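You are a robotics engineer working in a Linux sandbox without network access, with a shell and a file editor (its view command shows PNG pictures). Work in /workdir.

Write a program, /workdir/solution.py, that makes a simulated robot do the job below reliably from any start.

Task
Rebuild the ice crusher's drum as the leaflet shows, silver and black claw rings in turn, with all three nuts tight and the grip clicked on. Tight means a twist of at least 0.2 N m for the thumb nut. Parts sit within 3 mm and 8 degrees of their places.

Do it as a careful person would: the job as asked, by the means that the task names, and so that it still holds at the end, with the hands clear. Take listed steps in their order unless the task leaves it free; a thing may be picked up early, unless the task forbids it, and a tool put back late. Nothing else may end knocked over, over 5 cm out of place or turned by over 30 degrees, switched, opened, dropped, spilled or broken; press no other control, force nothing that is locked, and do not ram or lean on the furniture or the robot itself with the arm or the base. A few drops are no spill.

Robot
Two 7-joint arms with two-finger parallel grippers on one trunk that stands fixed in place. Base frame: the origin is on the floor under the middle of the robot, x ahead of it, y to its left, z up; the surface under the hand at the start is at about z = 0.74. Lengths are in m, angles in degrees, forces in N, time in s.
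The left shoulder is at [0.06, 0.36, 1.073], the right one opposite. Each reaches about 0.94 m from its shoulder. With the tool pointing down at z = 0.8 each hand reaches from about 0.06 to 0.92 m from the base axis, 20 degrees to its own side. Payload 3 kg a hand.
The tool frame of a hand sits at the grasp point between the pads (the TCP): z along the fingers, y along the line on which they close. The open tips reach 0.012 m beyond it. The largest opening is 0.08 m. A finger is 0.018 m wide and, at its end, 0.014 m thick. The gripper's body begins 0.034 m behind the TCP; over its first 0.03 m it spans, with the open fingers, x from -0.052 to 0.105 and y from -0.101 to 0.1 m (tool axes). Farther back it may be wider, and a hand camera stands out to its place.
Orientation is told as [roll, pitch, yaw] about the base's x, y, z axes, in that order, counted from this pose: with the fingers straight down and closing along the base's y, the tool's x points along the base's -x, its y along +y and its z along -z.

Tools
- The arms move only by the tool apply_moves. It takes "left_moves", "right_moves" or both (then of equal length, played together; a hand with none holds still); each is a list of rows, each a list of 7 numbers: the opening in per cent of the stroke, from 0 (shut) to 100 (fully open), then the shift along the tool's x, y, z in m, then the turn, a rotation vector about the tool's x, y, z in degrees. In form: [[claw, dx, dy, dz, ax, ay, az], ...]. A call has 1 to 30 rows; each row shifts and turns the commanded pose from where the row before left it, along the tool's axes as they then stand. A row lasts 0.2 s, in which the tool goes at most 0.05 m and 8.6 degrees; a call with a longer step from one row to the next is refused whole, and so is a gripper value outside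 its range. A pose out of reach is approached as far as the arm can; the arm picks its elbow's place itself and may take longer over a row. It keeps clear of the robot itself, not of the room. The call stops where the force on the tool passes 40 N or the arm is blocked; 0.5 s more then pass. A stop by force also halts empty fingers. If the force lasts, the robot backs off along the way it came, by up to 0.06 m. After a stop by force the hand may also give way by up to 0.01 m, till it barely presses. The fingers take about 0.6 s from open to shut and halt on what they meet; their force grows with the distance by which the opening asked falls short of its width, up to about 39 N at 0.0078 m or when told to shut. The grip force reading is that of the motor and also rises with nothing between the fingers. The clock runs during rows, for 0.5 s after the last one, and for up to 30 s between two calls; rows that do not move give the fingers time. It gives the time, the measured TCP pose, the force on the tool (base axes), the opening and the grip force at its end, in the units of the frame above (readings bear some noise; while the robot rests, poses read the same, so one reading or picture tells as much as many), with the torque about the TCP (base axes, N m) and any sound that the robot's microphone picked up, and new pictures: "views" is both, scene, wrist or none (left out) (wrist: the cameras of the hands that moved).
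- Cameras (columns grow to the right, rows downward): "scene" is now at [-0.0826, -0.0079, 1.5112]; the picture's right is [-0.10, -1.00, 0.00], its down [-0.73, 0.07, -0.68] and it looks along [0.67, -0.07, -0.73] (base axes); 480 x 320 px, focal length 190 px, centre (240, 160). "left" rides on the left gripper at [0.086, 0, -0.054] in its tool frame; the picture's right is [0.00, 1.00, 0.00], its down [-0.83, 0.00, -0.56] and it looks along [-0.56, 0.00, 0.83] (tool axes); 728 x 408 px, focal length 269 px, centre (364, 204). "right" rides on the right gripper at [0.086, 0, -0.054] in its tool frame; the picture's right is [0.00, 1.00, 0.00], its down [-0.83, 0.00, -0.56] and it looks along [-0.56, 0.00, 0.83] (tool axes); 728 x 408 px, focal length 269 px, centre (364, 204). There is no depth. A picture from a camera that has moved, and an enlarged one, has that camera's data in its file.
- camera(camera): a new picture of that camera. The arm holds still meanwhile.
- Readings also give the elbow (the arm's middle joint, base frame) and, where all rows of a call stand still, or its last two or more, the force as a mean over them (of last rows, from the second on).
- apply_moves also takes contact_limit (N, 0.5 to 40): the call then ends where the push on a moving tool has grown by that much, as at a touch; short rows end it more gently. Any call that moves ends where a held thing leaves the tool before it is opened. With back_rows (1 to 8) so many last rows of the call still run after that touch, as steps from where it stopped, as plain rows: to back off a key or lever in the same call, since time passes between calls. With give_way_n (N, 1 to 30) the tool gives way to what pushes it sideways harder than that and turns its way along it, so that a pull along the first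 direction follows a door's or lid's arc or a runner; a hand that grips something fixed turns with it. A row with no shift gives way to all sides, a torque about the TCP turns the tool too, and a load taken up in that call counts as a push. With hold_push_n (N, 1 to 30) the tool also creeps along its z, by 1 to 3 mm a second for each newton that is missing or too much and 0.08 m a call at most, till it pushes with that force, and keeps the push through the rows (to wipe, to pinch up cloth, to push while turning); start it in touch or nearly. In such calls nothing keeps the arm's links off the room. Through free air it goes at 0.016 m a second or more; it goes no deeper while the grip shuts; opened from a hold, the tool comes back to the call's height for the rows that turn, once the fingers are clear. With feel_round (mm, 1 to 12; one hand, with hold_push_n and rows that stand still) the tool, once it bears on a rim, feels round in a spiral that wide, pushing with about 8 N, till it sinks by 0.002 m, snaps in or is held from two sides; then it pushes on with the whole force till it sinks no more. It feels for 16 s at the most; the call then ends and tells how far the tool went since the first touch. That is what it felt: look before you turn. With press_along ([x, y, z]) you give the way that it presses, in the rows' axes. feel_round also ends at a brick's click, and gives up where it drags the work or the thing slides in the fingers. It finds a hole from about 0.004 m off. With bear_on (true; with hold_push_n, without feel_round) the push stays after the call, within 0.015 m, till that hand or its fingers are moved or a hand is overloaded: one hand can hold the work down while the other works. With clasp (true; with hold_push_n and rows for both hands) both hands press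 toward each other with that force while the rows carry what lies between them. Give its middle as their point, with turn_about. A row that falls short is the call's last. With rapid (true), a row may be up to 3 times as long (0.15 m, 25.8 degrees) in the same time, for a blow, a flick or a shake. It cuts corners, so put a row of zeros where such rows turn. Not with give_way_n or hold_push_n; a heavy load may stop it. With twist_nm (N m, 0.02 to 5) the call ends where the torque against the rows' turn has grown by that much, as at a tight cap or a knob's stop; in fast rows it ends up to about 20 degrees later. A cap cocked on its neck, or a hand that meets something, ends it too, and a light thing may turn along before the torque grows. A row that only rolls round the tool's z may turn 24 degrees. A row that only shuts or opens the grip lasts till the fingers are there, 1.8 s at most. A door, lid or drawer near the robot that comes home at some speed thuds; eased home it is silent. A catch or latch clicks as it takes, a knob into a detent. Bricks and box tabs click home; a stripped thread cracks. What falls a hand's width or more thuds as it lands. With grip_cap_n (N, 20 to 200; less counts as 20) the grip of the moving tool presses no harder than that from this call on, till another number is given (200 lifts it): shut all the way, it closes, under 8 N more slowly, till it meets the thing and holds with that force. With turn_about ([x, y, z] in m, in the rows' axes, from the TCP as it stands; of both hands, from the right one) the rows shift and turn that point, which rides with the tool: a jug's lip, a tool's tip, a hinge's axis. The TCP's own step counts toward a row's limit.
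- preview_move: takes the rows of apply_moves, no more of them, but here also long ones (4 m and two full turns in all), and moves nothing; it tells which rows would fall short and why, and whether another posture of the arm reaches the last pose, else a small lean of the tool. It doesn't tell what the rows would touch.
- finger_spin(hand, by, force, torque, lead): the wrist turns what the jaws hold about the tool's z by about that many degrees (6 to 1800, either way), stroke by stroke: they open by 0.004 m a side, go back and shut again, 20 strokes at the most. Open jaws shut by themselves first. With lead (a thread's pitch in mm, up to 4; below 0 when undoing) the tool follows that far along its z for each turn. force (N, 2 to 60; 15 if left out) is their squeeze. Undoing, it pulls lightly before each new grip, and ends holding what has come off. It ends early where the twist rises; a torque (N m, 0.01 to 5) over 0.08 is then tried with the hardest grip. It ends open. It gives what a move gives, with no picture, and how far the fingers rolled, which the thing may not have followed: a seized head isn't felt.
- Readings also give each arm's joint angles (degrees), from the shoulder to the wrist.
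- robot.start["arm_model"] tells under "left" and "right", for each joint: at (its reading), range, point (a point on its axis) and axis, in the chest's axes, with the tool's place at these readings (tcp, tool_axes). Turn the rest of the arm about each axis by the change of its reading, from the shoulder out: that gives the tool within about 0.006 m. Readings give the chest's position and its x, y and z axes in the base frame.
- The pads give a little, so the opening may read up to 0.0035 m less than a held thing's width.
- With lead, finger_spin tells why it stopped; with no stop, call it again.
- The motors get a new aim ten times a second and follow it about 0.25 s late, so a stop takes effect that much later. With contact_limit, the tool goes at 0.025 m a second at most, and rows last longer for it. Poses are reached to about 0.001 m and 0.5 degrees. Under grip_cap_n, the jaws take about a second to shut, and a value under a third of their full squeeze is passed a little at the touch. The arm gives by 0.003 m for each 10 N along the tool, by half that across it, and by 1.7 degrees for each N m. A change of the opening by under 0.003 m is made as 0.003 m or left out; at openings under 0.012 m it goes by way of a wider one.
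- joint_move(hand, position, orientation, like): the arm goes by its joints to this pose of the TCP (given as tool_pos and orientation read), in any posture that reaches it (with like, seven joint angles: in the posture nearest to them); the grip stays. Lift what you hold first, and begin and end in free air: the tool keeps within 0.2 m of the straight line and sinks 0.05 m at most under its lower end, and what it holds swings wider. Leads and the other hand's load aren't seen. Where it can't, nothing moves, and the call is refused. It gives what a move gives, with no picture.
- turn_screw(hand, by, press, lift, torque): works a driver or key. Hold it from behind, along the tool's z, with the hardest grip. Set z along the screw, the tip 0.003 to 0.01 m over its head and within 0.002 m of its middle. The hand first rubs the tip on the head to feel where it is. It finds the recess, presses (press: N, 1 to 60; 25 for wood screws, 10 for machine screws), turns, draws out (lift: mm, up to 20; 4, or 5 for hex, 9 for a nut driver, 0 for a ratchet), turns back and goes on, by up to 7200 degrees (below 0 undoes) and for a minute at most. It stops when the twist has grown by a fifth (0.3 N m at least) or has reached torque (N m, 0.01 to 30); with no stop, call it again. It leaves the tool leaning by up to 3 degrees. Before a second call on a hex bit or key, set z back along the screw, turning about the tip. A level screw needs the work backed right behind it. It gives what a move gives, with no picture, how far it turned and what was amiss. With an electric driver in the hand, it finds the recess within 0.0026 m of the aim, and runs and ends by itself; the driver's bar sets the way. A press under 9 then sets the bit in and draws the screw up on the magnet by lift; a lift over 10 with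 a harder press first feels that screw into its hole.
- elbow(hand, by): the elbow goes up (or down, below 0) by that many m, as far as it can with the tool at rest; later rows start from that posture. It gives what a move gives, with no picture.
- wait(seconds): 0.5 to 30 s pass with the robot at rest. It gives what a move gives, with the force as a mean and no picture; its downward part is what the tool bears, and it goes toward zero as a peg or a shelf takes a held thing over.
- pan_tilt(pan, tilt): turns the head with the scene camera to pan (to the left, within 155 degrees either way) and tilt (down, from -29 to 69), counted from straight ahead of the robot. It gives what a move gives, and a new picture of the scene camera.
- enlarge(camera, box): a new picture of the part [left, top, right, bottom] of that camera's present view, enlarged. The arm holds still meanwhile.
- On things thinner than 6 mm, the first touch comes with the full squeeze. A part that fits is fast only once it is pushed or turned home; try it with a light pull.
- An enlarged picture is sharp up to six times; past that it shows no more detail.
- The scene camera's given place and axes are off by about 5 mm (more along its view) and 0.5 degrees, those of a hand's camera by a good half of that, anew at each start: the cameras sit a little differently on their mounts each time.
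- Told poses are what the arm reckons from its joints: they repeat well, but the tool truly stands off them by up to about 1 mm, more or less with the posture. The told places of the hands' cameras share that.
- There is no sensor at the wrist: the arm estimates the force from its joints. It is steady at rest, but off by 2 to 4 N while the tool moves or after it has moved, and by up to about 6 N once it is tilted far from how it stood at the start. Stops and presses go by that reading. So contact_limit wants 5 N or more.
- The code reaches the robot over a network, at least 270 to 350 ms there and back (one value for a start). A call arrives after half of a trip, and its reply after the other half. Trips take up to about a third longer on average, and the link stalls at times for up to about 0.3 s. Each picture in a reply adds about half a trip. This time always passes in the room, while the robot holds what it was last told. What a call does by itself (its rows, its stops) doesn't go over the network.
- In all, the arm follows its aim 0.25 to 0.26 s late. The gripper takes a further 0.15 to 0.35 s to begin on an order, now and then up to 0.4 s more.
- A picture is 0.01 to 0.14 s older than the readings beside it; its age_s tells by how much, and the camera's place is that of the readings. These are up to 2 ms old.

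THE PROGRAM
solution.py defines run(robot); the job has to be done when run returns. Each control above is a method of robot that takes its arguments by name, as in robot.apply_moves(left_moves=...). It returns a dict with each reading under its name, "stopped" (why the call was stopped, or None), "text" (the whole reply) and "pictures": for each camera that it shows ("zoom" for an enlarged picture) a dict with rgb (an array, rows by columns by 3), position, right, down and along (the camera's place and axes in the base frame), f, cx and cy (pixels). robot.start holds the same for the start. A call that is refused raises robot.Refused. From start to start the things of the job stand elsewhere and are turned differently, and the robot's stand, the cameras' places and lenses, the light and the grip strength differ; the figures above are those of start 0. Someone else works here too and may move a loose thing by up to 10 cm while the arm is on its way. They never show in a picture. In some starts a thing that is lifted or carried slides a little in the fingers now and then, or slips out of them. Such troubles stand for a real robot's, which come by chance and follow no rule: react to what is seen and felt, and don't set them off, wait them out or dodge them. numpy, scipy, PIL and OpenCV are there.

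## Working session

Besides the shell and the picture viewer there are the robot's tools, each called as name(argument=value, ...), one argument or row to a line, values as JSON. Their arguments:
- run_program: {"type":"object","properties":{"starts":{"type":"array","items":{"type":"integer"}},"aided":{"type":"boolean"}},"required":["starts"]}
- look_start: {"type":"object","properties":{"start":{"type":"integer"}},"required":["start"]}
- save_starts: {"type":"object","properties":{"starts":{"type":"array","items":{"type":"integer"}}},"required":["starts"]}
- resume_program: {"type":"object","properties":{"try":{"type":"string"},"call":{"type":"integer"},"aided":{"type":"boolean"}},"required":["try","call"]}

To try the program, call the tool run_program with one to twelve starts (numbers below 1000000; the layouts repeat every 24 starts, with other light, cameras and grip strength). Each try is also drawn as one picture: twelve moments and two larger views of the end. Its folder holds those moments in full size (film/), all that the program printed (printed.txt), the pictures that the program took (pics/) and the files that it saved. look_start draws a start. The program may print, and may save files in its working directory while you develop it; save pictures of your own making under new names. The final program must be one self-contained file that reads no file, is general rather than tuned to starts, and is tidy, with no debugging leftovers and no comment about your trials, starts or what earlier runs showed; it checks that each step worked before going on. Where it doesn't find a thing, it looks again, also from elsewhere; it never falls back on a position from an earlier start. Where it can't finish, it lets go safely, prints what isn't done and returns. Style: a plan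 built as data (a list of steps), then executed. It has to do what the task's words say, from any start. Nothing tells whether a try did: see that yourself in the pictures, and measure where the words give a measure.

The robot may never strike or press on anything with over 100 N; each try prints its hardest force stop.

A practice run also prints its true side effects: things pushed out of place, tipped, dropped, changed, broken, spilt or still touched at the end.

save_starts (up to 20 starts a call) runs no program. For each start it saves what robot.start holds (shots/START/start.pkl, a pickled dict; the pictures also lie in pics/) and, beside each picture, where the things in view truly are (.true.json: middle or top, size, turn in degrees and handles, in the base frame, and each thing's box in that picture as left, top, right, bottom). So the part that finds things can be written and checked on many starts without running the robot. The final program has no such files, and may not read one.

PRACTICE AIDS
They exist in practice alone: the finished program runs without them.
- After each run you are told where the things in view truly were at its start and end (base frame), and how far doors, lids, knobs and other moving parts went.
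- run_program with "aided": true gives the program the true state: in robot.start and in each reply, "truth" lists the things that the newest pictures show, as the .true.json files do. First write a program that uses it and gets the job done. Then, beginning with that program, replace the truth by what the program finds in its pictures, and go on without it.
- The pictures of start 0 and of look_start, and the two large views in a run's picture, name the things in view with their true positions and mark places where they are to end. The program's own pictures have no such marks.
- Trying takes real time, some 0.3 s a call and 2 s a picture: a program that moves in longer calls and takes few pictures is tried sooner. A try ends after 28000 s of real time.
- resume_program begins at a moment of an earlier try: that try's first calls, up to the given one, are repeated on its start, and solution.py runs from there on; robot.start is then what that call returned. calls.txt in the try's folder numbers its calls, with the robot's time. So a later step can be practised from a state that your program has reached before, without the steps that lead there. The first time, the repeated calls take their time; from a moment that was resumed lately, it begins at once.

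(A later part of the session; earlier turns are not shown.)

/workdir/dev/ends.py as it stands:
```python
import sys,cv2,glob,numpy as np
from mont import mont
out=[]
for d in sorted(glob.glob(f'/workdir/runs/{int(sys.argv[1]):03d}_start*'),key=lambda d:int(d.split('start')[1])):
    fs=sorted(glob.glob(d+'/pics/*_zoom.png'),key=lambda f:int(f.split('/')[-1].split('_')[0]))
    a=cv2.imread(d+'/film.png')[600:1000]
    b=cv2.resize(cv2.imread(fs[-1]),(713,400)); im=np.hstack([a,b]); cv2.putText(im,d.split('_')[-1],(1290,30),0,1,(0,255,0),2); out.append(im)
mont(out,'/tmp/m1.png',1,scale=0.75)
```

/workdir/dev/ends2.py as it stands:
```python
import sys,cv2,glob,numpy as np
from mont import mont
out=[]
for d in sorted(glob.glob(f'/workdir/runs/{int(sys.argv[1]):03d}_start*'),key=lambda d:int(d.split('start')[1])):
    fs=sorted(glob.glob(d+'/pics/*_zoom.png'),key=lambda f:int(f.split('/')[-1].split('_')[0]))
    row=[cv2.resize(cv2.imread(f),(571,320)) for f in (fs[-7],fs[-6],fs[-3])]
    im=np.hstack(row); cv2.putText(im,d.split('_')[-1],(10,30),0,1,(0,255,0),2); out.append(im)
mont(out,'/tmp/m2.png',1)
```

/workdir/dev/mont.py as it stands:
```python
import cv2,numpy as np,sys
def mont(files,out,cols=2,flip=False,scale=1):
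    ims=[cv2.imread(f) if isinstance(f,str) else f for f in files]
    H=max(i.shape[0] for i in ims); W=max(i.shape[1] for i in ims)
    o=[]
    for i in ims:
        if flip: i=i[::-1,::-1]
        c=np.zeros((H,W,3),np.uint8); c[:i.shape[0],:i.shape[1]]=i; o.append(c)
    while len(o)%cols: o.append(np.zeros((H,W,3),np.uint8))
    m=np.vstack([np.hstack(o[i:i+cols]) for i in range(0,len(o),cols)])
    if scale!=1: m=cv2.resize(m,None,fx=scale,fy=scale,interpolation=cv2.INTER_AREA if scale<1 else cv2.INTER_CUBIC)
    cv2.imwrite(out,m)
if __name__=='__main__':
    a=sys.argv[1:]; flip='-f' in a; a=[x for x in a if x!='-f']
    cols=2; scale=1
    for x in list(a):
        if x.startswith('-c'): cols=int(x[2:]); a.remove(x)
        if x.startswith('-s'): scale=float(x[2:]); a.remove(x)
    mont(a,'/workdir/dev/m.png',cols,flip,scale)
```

run_program(
  starts=[37,39,48,49,51,53],
)

```text
start 37: the program ran to its end; ended at 1797 s after 662 calls; force stops 1, the hardest at 45 N; side effects: none; picture: runs/043_start37/film.png
truly, at the start (base frame, m): silver claw ring middle [0.514, 0.304, 0.756], turned 44.0 degrees; comb piece middle [0.446, -0.271, 0.747], turned 6.0 degrees; black claw ring middle [0.668, 0.155, 0.759], turned -73.0 degrees; comb piece middle [0.547, -0.381, 0.757], turned 18.0 degrees; silver claw ring middle [0.817, 0.279, 0.759], turned 145.0 degrees; comb piece middle [0.59, -0.177, 0.759], turned -54.0 degrees; black claw ring middle [0.566, 0.155, 0.759], turned -39.0 degrees; comb piece middle [0.483, -0.14, 0.747], turned 173.0 degrees; silver claw ring middle [0.775, 0.093, 0.759], turned 68.0 degrees; comb piece middle [0.66, -0.28, 0.759], turned 7.0 degrees; black claw ring middle [0.686, 0.272, 0.759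], turned -169.0 degrees; comb piece middle [0.774, -0.331, 0.759], turned -93.0 degrees; top plate middle [0.763, -0.179, 0.757], turned -90.0 degrees; brass bush middle [0.627, -0.104, 0.763], turned 179.0 degrees; crank arm middle [0.567, 0.007, 0.767], turned -34.0 degrees; thumb nut middle [0.619, -0.359, 0.758], turned 31.0 degrees
truly, at the end (base frame, m): silver claw ring middle [0.708, -0.034, 0.801], turned -90.0 degrees; comb piece middle [0.708, -0.07, 0.801], turned -90.0 degrees; black claw ring middle [0.708, -0.034, 0.815], turned -87.0 degrees; comb piece middle [0.708, -0.069, 0.843], turned -90.0 degrees; silver claw ring middle [0.709, -0.034, 0.829], turned -28.0 degrees; comb piece middle [0.709, -0.069, 0.773], turned -90.0 degrees; black claw ring middle [0.708, -0.034, 0.787], turned -30.0 degrees; comb piece middle [0.709, -0.07, 0.815], turned -90.0 degrees; silver claw ring middle [0.708, -0.034, 0.773], turned 30.0 degrees; comb piece middle [0.708, -0.069, 0.829], turned -90.0 degrees; black claw ring middle [0.708, -0.034, 0.843], turned 29.0 degrees; comb piece middle [0.709, -0.069, 0.787], turned -90.0 degrees; top plate middle [0.708, -0.052, 0.855], turned -89.0 degrees; brass bush middle [0.708, -0.034, 0.862], turned -136.0 degrees; crank arm middle [0.71, 0.005, 0.888], turned -92.0 degrees; thumb nut middle [0.708, -0.034, 0.897], turned 141.0 degrees
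black ring 6: the ring has left the fingers
comb 6: the comb has left the fingers
thumb nut: the hand was stopped on its way: stopped in row 17 (right hand): the held thing left the tool; the commanded pose is now the measured one
The drum is rebuilt.

start 39: the program ran to its end; ended at 1620 s after 527 calls; force stops 1, the hardest at 45 N; side effects: none; picture: runs/043_start39/film.png
truly, at the start (base frame, m): silver claw ring middle [0.528, 0.33, 0.759], turned -21.0 degrees; comb piece middle [0.565, -0.183, 0.759], turned 174.0 degrees; black claw ring middle [0.657, 0.221, 0.759], turned -148.0 degrees; comb piece middle [0.528, -0.32, 0.759], turned 158.0 degrees; silver claw ring middle [0.792, 0.352, 0.759], turned 73.0 degrees; comb piece middle [0.668, -0.209, 0.759], turned -92.0 degrees; black claw ring middle [0.53, 0.166, 0.759], turned -126.0 degrees; comb piece middle [0.681, -0.309, 0.759], turned 177.0 degrees; silver claw ring middle [0.781, 0.142, 0.759], turned -163.0 degrees; comb piece middle [0.466, -0.228, 0.747], turned 78.0 degrees; black claw ring middle [0.665, 0.335, 0.759], turned -114.0 degrees; comb piece middle [0.774, -0.281, 0.759], turned -93.0 degrees; top plate middle [0.746, -0.13, 0.757], turned 171.0 degrees; brass bush middle [0.663, -0.13, 0.763], turned -90.0 degrees; crank arm middle [0.571, 0.054, 0.767], turned -95.0 degrees; thumb nut middle [0.465, -0.044, 0.746], turned -40.0 degrees
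truly, at the end (base frame, m): silver claw ring middle [0.707, 0.015, 0.801], turned -151.0 degrees; comb piece middle [0.707, -0.021, 0.801], turned -91.0 degrees; black claw ring middle [0.707, 0.015, 0.787], turned -150.0 degrees; comb piece middle [0.706, -0.02, 0.843], turned -90.0 degrees; silver claw ring middle [0.707, 0.015, 0.829], turned -91.0 degrees; comb piece middle [0.707, -0.021, 0.773], turned -90.0 degrees; black claw ring middle [0.707, 0.015, 0.815], turned -91.0 degrees; comb piece middle [0.707, -0.02, 0.829], turned -90.0 degrees; silver claw ring middle [0.707, 0.015, 0.773], turned 150.0 degrees; comb piece middle [0.707, -0.02, 0.815], turned -90.0 degrees; black claw ring middle [0.707, 0.015, 0.842], turned 89.0 degrees; comb piece middle [0.706, -0.02, 0.787], turned -90.0 degrees; top plate middle [0.706, -0.003, 0.855], turned -90.0 degrees; brass bush middle [0.707, 0.015, 0.861], turned -91.0 degrees; crank arm middle [0.708, 0.055, 0.887], turned -91.0 degrees; thumb nut middle [0.677, -0.032, 0.866], turned 105.0 degrees
crank: the hand was stopped on its way: it fell short
The drum is rebuilt.

start 48: the program ran to its end; ended at 7212 s after 2935 calls; force stops 1, the hardest at 43 N; side effects: drum grip on the floor; picture: runs/043_start48/film.png
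truly, at the start (base frame, m): silver claw ring middle [0.562, 0.31, 0.757], turned 13.0 degrees; comb piece middle [0.531, -0.25, 0.759], turned -66.0 degrees; black claw ring middle [0.668, 0.155, 0.759], turned -73.0 degrees; comb piece middle [0.54, -0.383, 0.759], turned 97.0 degrees; silver claw ring middle [0.815, 0.288, 0.759], turned -88.0 degrees; comb piece middle [0.668, -0.259, 0.759], turned -92.0 degrees; black claw ring middle [0.529, 0.167, 0.759], turned 13.0 degrees; comb piece middle [0.672, -0.332, 0.759], turned 99.0 degrees; silver claw ring middle [0.77, 0.155, 0.759], turned -22.0 degrees; comb piece middle [0.772, -0.259, 0.759], turned -86.0 degrees; black claw ring middle [0.693, 0.297, 0.759], turned 17.0 degrees; comb piece middle [0.77, -0.358, 0.759], turned -120.0 degrees; top plate middle [0.763, -0.179, 0.757], turned -90.0 degrees; brass bush middle [0.474, -0.076, 0.751], turned -75.0 degrees; crank arm middle [0.574, 0.0, 0.767], turned 149.0 degrees; thumb nut middle [0.602, -0.149, 0.758], turned 123.0 degrees
truly, at the end (base frame, m): silver claw ring middle [0.707, -0.035, 0.829], turned -151.0 degrees; comb piece middle [0.707, -0.071, 0.773], turned -90.0 degrees; black claw ring middle [0.707, -0.036, 0.815], turned -91.0 degrees; comb piece middle [0.707, -0.071, 0.814], turned -90.0 degrees; silver claw ring middle [0.707, -0.035, 0.801], turned 90.0 degrees; comb piece middle [0.707, -0.071, 0.8], turned -89.0 degrees; black claw ring middle [0.707, -0.036, 0.787], turned 30.0 degrees; comb piece middle [0.707, -0.071, 0.828], turned -90.0 degrees; silver claw ring middle [0.707, -0.036, 0.773], turned -36.0 degrees; comb piece middle [0.707, -0.071, 0.786], turned -90.0 degrees; black claw ring middle [0.707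, -0.036, 0.843], turned -151.0 degrees; comb piece middle [0.707, -0.071, 0.842], turned -90.0 degrees; top plate middle [0.707, -0.053, 0.854], turned -90.0 degrees; brass bush middle [0.707, -0.035, 0.862], turned -120.0 degrees; crank arm middle [0.707, 0.003, 0.888], turned -90.0 degrees; thumb nut middle [0.707, -0.036, 0.897], turned 173.0 degrees
comb 3: the fingers did not get at the comb
grip: the hand was stopped on its way: stopped (right hand): the held thing left the tool; the commanded pose is now the measured one
grip: the hand was stopped on its way: stopped in row 5 (right hand): the held thing left the tool; the commanded pose is now the measured one
grip: no grip for it is to be seen
grip: no grip for it is to be seen
grip: no grip for it is to be seen
grip: no grip for it is to be seen
grip: no grip for it is to be seen
grip: no grip for it is to be seen
grip: no grip for it is to be seen
grip: the fingers did not get at the grip
grip: no grip for it is to be seen
grip: the grip is not where it was seen
Stopped: grip failed 12 times. Not done: grip.

start 49: the program ran to its end; ended at 1725 s after 615 calls; force stops 1, the hardest at 44 N; side effects: none; picture: runs/043_start49/film.png
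truly, at the start (base frame, m): silver claw ring middle [0.616, 0.305, 0.759], turned -90.0 degrees; comb piece middle [0.612, -0.209, 0.759], turned -87.0 degrees; black claw ring middle [0.718, 0.205, 0.759], turned -73.0 degrees; comb piece middle [0.594, -0.324, 0.76], turned -35.0 degrees; silver claw ring middle [0.832, 0.313, 0.759], turned 79.0 degrees; comb piece middle [0.718, -0.209, 0.759], turned -92.0 degrees; black claw ring middle [0.606, 0.172, 0.759], turned 116.0 degrees; comb piece middle [0.507, -0.166, 0.747], turned 2.0 degrees; silver claw ring middle [0.818, 0.17, 0.759], turned -18.0 degrees; comb piece middle [0.822, -0.209, 0.759], turned -86.0 degrees; black claw ring middle [0.718, 0.305, 0.759], turned -5.0 degrees; comb piece middle [0.719, -0.299, 0.759], turned 55.0 degrees; top plate middle [0.813, -0.129, 0.757], turned -90.0 degrees; brass bush middle [0.668, -0.12, 0.763], turned 37.0 degrees; crank arm middle [0.633, 0.042, 0.767], turned 114.0 degrees; thumb nut middle [0.526, -0.008, 0.746], turned 113.0 degrees
truly, at the end (base frame, m): silver claw ring middle [0.756, 0.014, 0.773], turned -90.0 degrees; comb piece middle [0.757, -0.022, 0.801], turned -90.0 degrees; black claw ring middle [0.757, 0.014, 0.787], turned -90.0 degrees; comb piece middle [0.756, -0.022, 0.843], turned -90.0 degrees; silver claw ring middle [0.757, 0.014, 0.829], turned 30.0 degrees; comb piece middle [0.757, -0.022, 0.815], turned -90.0 degrees; black claw ring middle [0.757, 0.014, 0.815], turned 151.0 degrees; comb piece middle [0.756, -0.022, 0.773], turned -90.0 degrees; silver claw ring middle [0.757, 0.014, 0.801], turned -91.0 degrees; comb piece middle [0.756, -0.022, 0.787], turned -90.0 degrees; black claw ring middle [0.757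, 0.014, 0.843], turned -150.0 degrees; comb piece middle [0.756, -0.022, 0.829], turned -90.0 degrees; top plate middle [0.756, -0.004, 0.855], turned -90.0 degrees; brass bush middle [0.757, 0.014, 0.861], turned 36.0 degrees; crank arm middle [0.757, 0.053, 0.887], turned -90.0 degrees; thumb nut middle [0.727, -0.033, 0.866], turned -87.0 degrees
silver ring 5: the fingers did not get at the ring
comb 6: the comb has left the fingers
The drum is rebuilt.

start 51: the program ran to its end; ended at 1724 s after 596 calls; force stops 1, the hardest at 44 N; side effects: none; picture: runs/043_start51/film.png
truly, at the start (base frame, m): silver claw ring middle [0.512, 0.333, 0.757], turned -105.0 degrees; comb piece middle [0.545, -0.239, 0.759], turned -111.0 degrees; black claw ring middle [0.661, 0.251, 0.759], turned -178.0 degrees; comb piece middle [0.511, -0.327, 0.751], turned -123.0 degrees; silver claw ring middle [0.817, 0.308, 0.759], turned -167.0 degrees; comb piece middle [0.483, -0.01, 0.747], turned -131.0 degrees; black claw ring middle [0.554, 0.229, 0.759], turned 102.0 degrees; comb piece middle [0.641, -0.249, 0.759], turned -70.0 degrees; silver claw ring middle [0.763, 0.17, 0.759], turned -107.0 degrees; comb piece middle [0.738, -0.218, 0.759], turned 104.0 degrees; black claw ring middle [0.645, 0.346, 0.759], turned -37.0 degrees; comb piece middle [0.774, -0.281, 0.759], turned -93.0 degrees; top plate middle [0.763, -0.129, 0.757], turned -90.0 degrees; brass bush middle [0.528, -0.157, 0.763], turned 173.0 degrees; crank arm middle [0.657, 0.113, 0.767], turned 157.0 degrees; thumb nut middle [0.461, -0.095, 0.746], turned 29.0 degrees
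truly, at the end (base frame, m): silver claw ring middle [0.707, 0.014, 0.829], turned 90.0 degrees; comb piece middle [0.706, -0.021, 0.801], turned -90.0 degrees; black claw ring middle [0.707, 0.014, 0.787], turned 150.0 degrees; comb piece middle [0.707, -0.021, 0.815], turned -90.0 degrees; silver claw ring middle [0.707, 0.015, 0.801], turned 150.0 degrees; comb piece middle [0.707, -0.022, 0.787], turned -90.0 degrees; black claw ring middle [0.707, 0.015, 0.815], turned 90.0 degrees; comb piece middle [0.706, -0.02, 0.843], turned -90.0 degrees; silver claw ring middle [0.707, 0.015, 0.773], turned -151.0 degrees; comb piece middle [0.707, -0.02, 0.829], turned -90.0 degrees; black claw ring middle [0.707, 0.015, 0.843], turned -150.0 degrees; comb piece middle [0.706, -0.021, 0.773], turned -90.0 degrees; top plate middle [0.707, -0.003, 0.855], turned -90.0 degrees; brass bush middle [0.707, 0.015, 0.862], turned 167.0 degrees; crank arm middle [0.707, 0.054, 0.888], turned -90.0 degrees; thumb nut middle [0.677, -0.032, 0.866], turned 174.0 degrees
comb 2: the fingers did not get at the comb
silver ring 5: the hand was stopped on its way: stopped in row 5 (left hand): the held thing left the tool; the commanded pose is now the measured one
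The drum is rebuilt.

start 53: the program ran to its end; ended at 1691 s after 539 calls; force stops 1, the hardest at 44 N; side effects: none; picture: runs/043_start53/film.png
truly, at the start (base frame, m): silver claw ring middle [0.508, 0.395, 0.756], turned -160.0 degrees; comb piece middle [0.562, -0.159, 0.759], turned -87.0 degrees; black claw ring middle [0.668, 0.255, 0.759], turned -73.0 degrees; comb piece middle [0.53, -0.233, 0.759], turned 56.0 degrees; silver claw ring middle [0.77, 0.355, 0.759], turned -56.0 degrees; comb piece middle [0.677, -0.247, 0.759], turned -92.0 degrees; black claw ring middle [0.578, 0.237, 0.759], turned 178.0 degrees; comb piece middle [0.49, -0.059, 0.747], turned 12.0 degrees; silver claw ring middle [0.77, 0.255, 0.759], turned -22.0 degrees; comb piece middle [0.772, -0.159, 0.759], turned -86.0 degrees; black claw ring middle [0.668, 0.355, 0.759], turned -5.0 degrees; comb piece middle [0.774, -0.231, 0.759], turned -93.0 degrees; top plate middle [0.763, -0.079, 0.757], turned -90.0 degrees; brass bush middle [0.488, -0.15, 0.751], turned 49.0 degrees; crank arm middle [0.523, 0.153, 0.767], turned -166.0 degrees; thumb nut middle [0.526, 0.061, 0.758], turned 18.0 degrees
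truly, at the end (base frame, m): silver claw ring middle [0.707, 0.064, 0.829], turned 90.0 degrees; comb piece middle [0.707, 0.029, 0.801], turned -90.0 degrees; black claw ring middle [0.707, 0.064, 0.787], turned -90.0 degrees; comb piece middle [0.706, 0.028, 0.815], turned -90.0 degrees; silver claw ring middle [0.707, 0.064, 0.801], turned -86.0 degrees; comb piece middle [0.707, 0.028, 0.829], turned -90.0 degrees; black claw ring middle [0.707, 0.064, 0.815], turned 150.0 degrees; comb piece middle [0.707, 0.029, 0.843], turned -90.0 degrees; silver claw ring middle [0.707, 0.064, 0.773], turned -30.0 degrees; comb piece middle [0.706, 0.028, 0.773], turned -90.0 degrees; black claw ring middle [0.707, 0.064, 0.843], turned -150.0 degrees; comb piece middle [0.707, 0.029, 0.787], turned -90.0 degrees; top plate middle [0.707, 0.046, 0.855], turned -90.0 degrees; brass bush middle [0.707, 0.065, 0.862], turned 35.0 degrees; crank arm middle [0.707, 0.103, 0.888], turned -91.0 degrees; thumb nut middle [0.737, 0.017, 0.866], turned 167.0 degrees
The drum is rebuilt.
```

```bash
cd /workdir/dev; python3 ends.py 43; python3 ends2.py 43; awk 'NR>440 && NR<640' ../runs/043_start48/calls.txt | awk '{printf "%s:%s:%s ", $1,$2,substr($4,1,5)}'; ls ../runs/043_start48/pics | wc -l
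```

```text
441:1230.1:apply 442:1233.0:apply 443:1233.3:enlar 444:1233.9:enlar 445:1236.5:apply 446:1238.2:apply 447:1240.6:apply 448:1242.0:apply 449:1307.1:finge 450:1369.9:finge 451:1395.6:finge 452:1410.0:finge 453:1411.5:apply 454:1415.2:apply 455:1418.8:apply 456:1419.2:enlar 457:1420.8:apply 458:1424.2:apply 459:1426.1:apply 460:1427.8:apply 461:1429.0:apply 462:1432.7:apply 463:1436.6:apply 464:1437.8:apply 465:1441.3:apply 466:1442.8:apply 467:1455.8:finge 468:1468.4:finge 469:1469.9:apply 470:1474.3:apply 471:1478.0:apply 472:1478.4:enlar 473:1480.0:apply 474:1483.4:apply 475:1485.1:apply 476:1486.9:apply 477:1488.2:apply 478:1492.1:apply 479:1496.5:apply 480:1496.8:enlar 481:1505.2:previ 482:1508.8:apply 483:1511.9:apply 484:1512.3:enlar 485:1518.8:apply 486:1520.7:apply 487:1521.0:previ 488:1525.1:apply 489:1525.5:enlar 490:1527.6:apply 491:1531.1:apply 492:1532.6:apply 493:1534.3:apply 494:1538.4:apply 495:1538.7:enlar 496:1543.2:apply 497:1547.6:joint 498:1550.1:apply 499:1553.6:joint 500:1555.9:apply 501:1557.5:apply 502:1557.9:enlar 503:1559.7:apply 504:1560.1:enlar 505:1562.0:apply 506:1565.4:apply 507:1566.9:apply 508:1568.3:apply 509:1570.0:apply 510:1572.1:apply 511:1574.9:joint 512:1577.3:apply 513:1579.8:apply 514:1583.4:joint 515:1584.8:apply 516:1586.4:apply 517:1589.7:joint 518:1592.1:apply 519:1596.0:apply 520:1596.3:enlar 521:1597.0:enlar 522:1598.2:enlar 523:1598.9:enlar 524:1603.6:apply 525:1603.9:enlar 526:1604.6:enlar 527:1605.7:enlar 528:1606.3:enlar 529:1612.5:apply 530:1612.9:enlar 531:1613.5:enlar 532:1614.7:enlar 533:1615.4:enlar 534:1620.6:apply 535:1621.8:apply 536:1622.2:camer 537:1623.9:apply 538:1624.2:camer 539:1625.9:apply 540:1626.3:camer 541:1628.1:apply 542:1628.5:camer 543:1630.9:apply 544:1631.3:camer 545:1632.9:apply 546:1633.3:camer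 547:1635.0:apply 548:1635.3:camer 549:1637.0:apply 550:1637.4:camer 551:1640.6:apply 552:1643.3:apply 553:1643.7:camer 554:1645.3:apply 555:1645.7:camer 556:1647.3:apply 557:1647.7:camer 558:1649.3:apply 559:1649.7:camer 560:1652.3:apply 561:1652.7:camer 562:1655.1:apply 563:1655.4:camer 564:1657.1:apply 565:1657.5:camer 566:1659.1:apply 567:1659.5:camer 568:1673.1:previ 569:1676.6:apply 570:1678.9:apply 571:1679.2:enlar 572:1681.3:apply 573:1684.8:apply 574:1686.3:apply 575:1688.0:apply 576:1692.3:apply 577:1692.6:enlar 578:1697.4:apply 579:1699.7:joint 580:1701.3:apply 581:1702.8:apply 582:1704.3:apply 583:1706.6:joint 584:1709.2:apply 585:1710.6:apply 586:1712.3:apply 587:1713.5:elbow 588:1715.2:joint 589:1717.7:apply 590:1719.8:apply 591:1720.1:camer 592:1721.9:apply 593:1722.3:camer 594:1724.1:apply 595:1724.4:camer 596:1726.1:apply 597:1726.5:camer 598:1728.9:apply 599:1729.3:camer 600:1730.9:apply 601:1731.3:camer 602:1733.0:apply 603:1733.4:camer 604:1735.2:apply 605:1735.5:camer 606:1738.8:apply 607:1740.6:apply 608:1741.0:camer 609:1742.6:apply 610:1743.0:camer 611:1744.7:apply 612:1745.0:camer 613:1746.8:apply 614:1747.2:camer 615:1749.6:apply 616:1750.0:camer 617:1751.8:apply 618:1752.2:camer 619:1754.0:apply 620:1754.3:camer 621:1756.2:apply 622:1756.5:camer 623:1788.9:apply 624:1789.3:enlar 625:1792.5:apply 626:1792.9:enlar 627:1796.8:apply 628:1800.4:apply 629:1800.8:enlar 630:1807.9:apply 631:1811.2:apply 632:1811.5:enlar 633:1813.8:apply 634:1814.1:enlar 635:1817.2:apply 636:1820.8:apply 637:1821.2:enlar 638:1828.2:apply 639:1831.6:apply 2050
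```

View /tmp/m1.png

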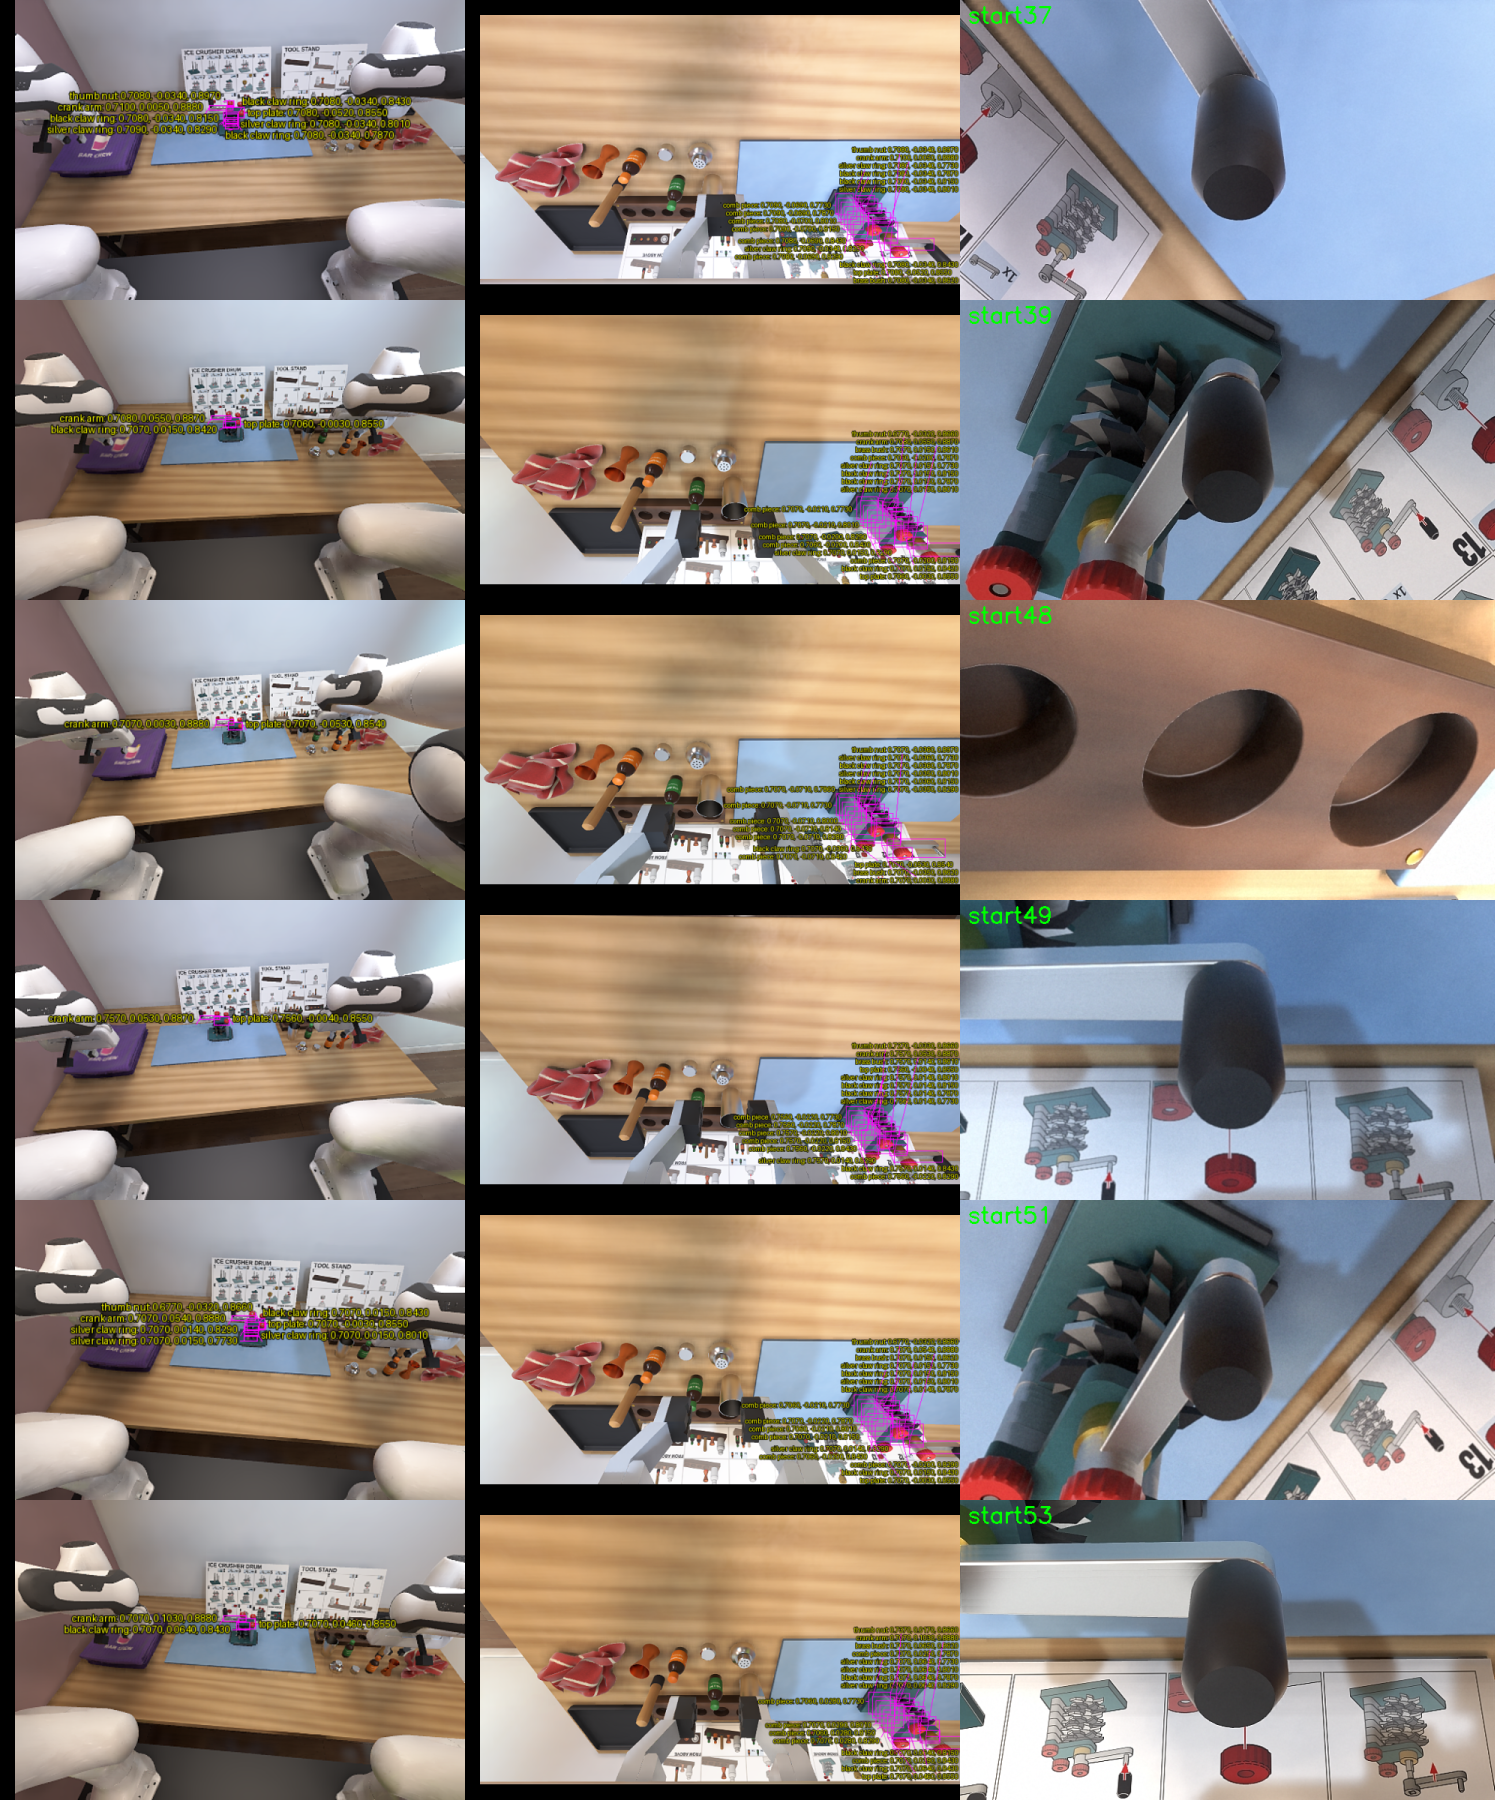

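View /tmp/m2.png

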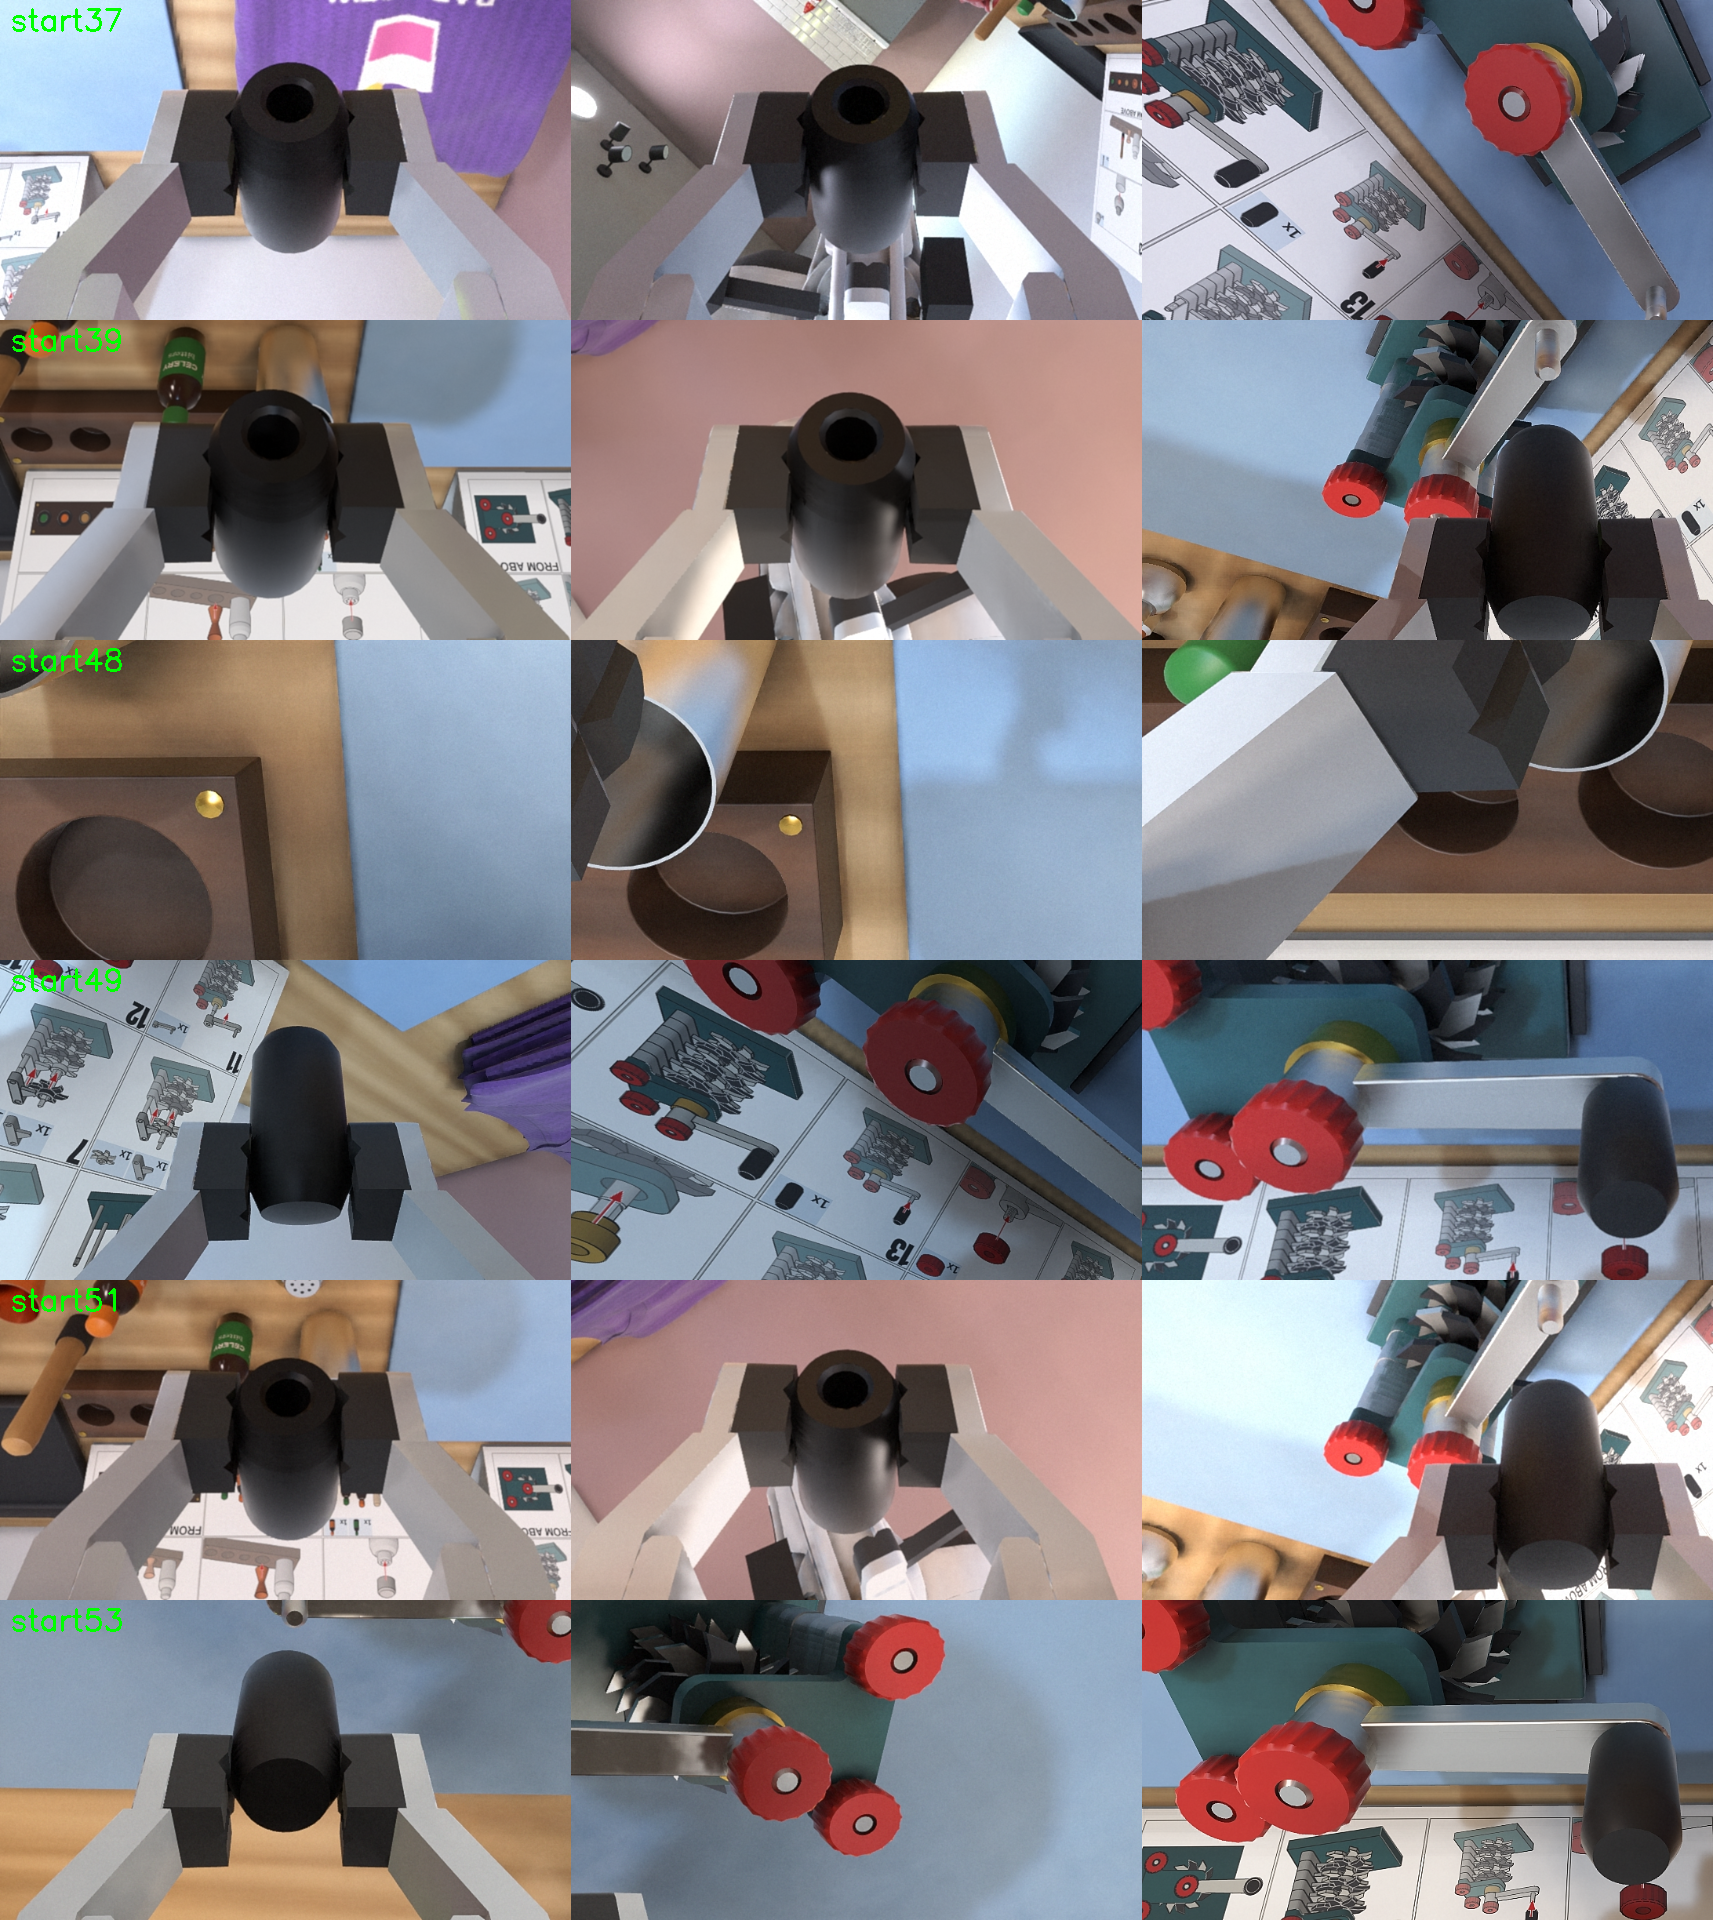

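```bash
cd /workdir; md5sum solution.py runs/042_start33/solution.py runs/043_start48/solution.py; echo ---; grep -nE "open\(|pickle|truth|imwrite|imread|np\.load|np\.save|debug|TODO|trial|sleep|import os|import sys" solution.py; echo "--- prints"; grep -n "print(" solution.py; echo "--- comments"; grep -nE "#" solution.py | grep -v -- "-----" | cut -c1-170; echo "--- troubles per try"; for d in runs/042_* runs/043_*; do echo "$d slips=$(grep -cE 'left the (tool|fingers)' $d/printed.txt) slid=$(grep -c 'slid off' $d/printed.txt) other=$(grep -vcE 'left the (tool|fingers)|slid off|rebuilt|Stopped' $d/printed.txt)"; done
```

```text
35a67ad43cc6b04eabba3bc429cdd377  solution.py
35a67ad43cc6b04eabba3bc429cdd377  runs/042_start33/solution.py
35a67ad43cc6b04eabba3bc429cdd377  runs/043_start48/solution.py
---
--- prints
2124:                print(f"{name}: {trouble}")
2141:        print("The drum is rebuilt.")
2143:        print(f"Stopped: {trouble}. Not done: {', '.join(step.name for step in PLAN[len(job.done):])}.")
--- comments
478:WRIST, REACH = 0.21, 0.808      # how far the wrist is behind the TCP, and how far it gets from the shoulder
548:        self.load = None        # the part last taken, with its pose in the tool's frame
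549:        self.heights = []       # at which this hand's camera has seen the base
550:        self.offering = False   # whether it points sideways, toward the other hand
837:NUT_TURNED_OVER = about(NUT.shape.middle, UPSIDE_DOWN)      # its faces look alike, though only one takes the thread
1138:    tool: np.ndarray    # in the part's frame
1140:    lean: float         # between the tool's axis and the part's
1142:    skews: tuple        # by how much the hand may come in turned; the part swings into line as the fingers shut
1242:    seat: np.ndarray    # where the part ends, in the base's frame
1243:    tip: float          # the top of the post that it goes on
1244:    threaded: float     # the height from which the post guides it home
1245:    finish: str         # slide, press, screw or clamp
1278:PUSHES = ((15, 0.003), (28, 0.003), (40, 0.003), (40, 0.005))   # the force in N, and the step that sets the speed
1280:LONGEST_SLIDE = {RING: 0.088, COMB: 0.078}      # from higher up they land hard
1283:SURVEYS = [     # two rows of pictures, each as x, spin and lean, and their distances to the side
1288:WAYS = {"home": 0.0, "over": 4.0, "aside": 3.0}     # what it costs to go on from a grasp in each way
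1290:PLAYS = ((0.012, 0.0), (0.007, 0.4), (0.004, 1.5))  # how much wider than the part the fingers open, and at what cost
1316:        self.nest = None        # where the base belongs, while it stands elsewhere
1317:        self.misses = []        # the poses at which the fingers failed in this step
1318:        self.lost = []          # where the hands were in trouble since all parts were last seen
1319:        self.tries = 0          # how often this step has failed
1320:        self.at_post = False    # whether this step's part has been brought to its post
--- troubles per try
runs/042_start33 slips=0 slid=0 other=3
runs/042_start34 slips=0 slid=1 other=1
runs/042_start35 slips=1 slid=0 other=2
runs/042_start36 slips=4 slid=0 other=2
runs/042_start38 slips=0 slid=0 other=1
runs/042_start47 slips=0 slid=0 other=0
runs/043_start37 slips=3 slid=0 other=0
runs/043_start39 slips=0 slid=0 other=1
runs/043_start48 slips=2 slid=0 other=11
runs/043_start49 slips=1 slid=0 other=1
runs/043_start51 slips=1 slid=0 other=1
runs/043_start53 slips=0 slid=0 other=0
```

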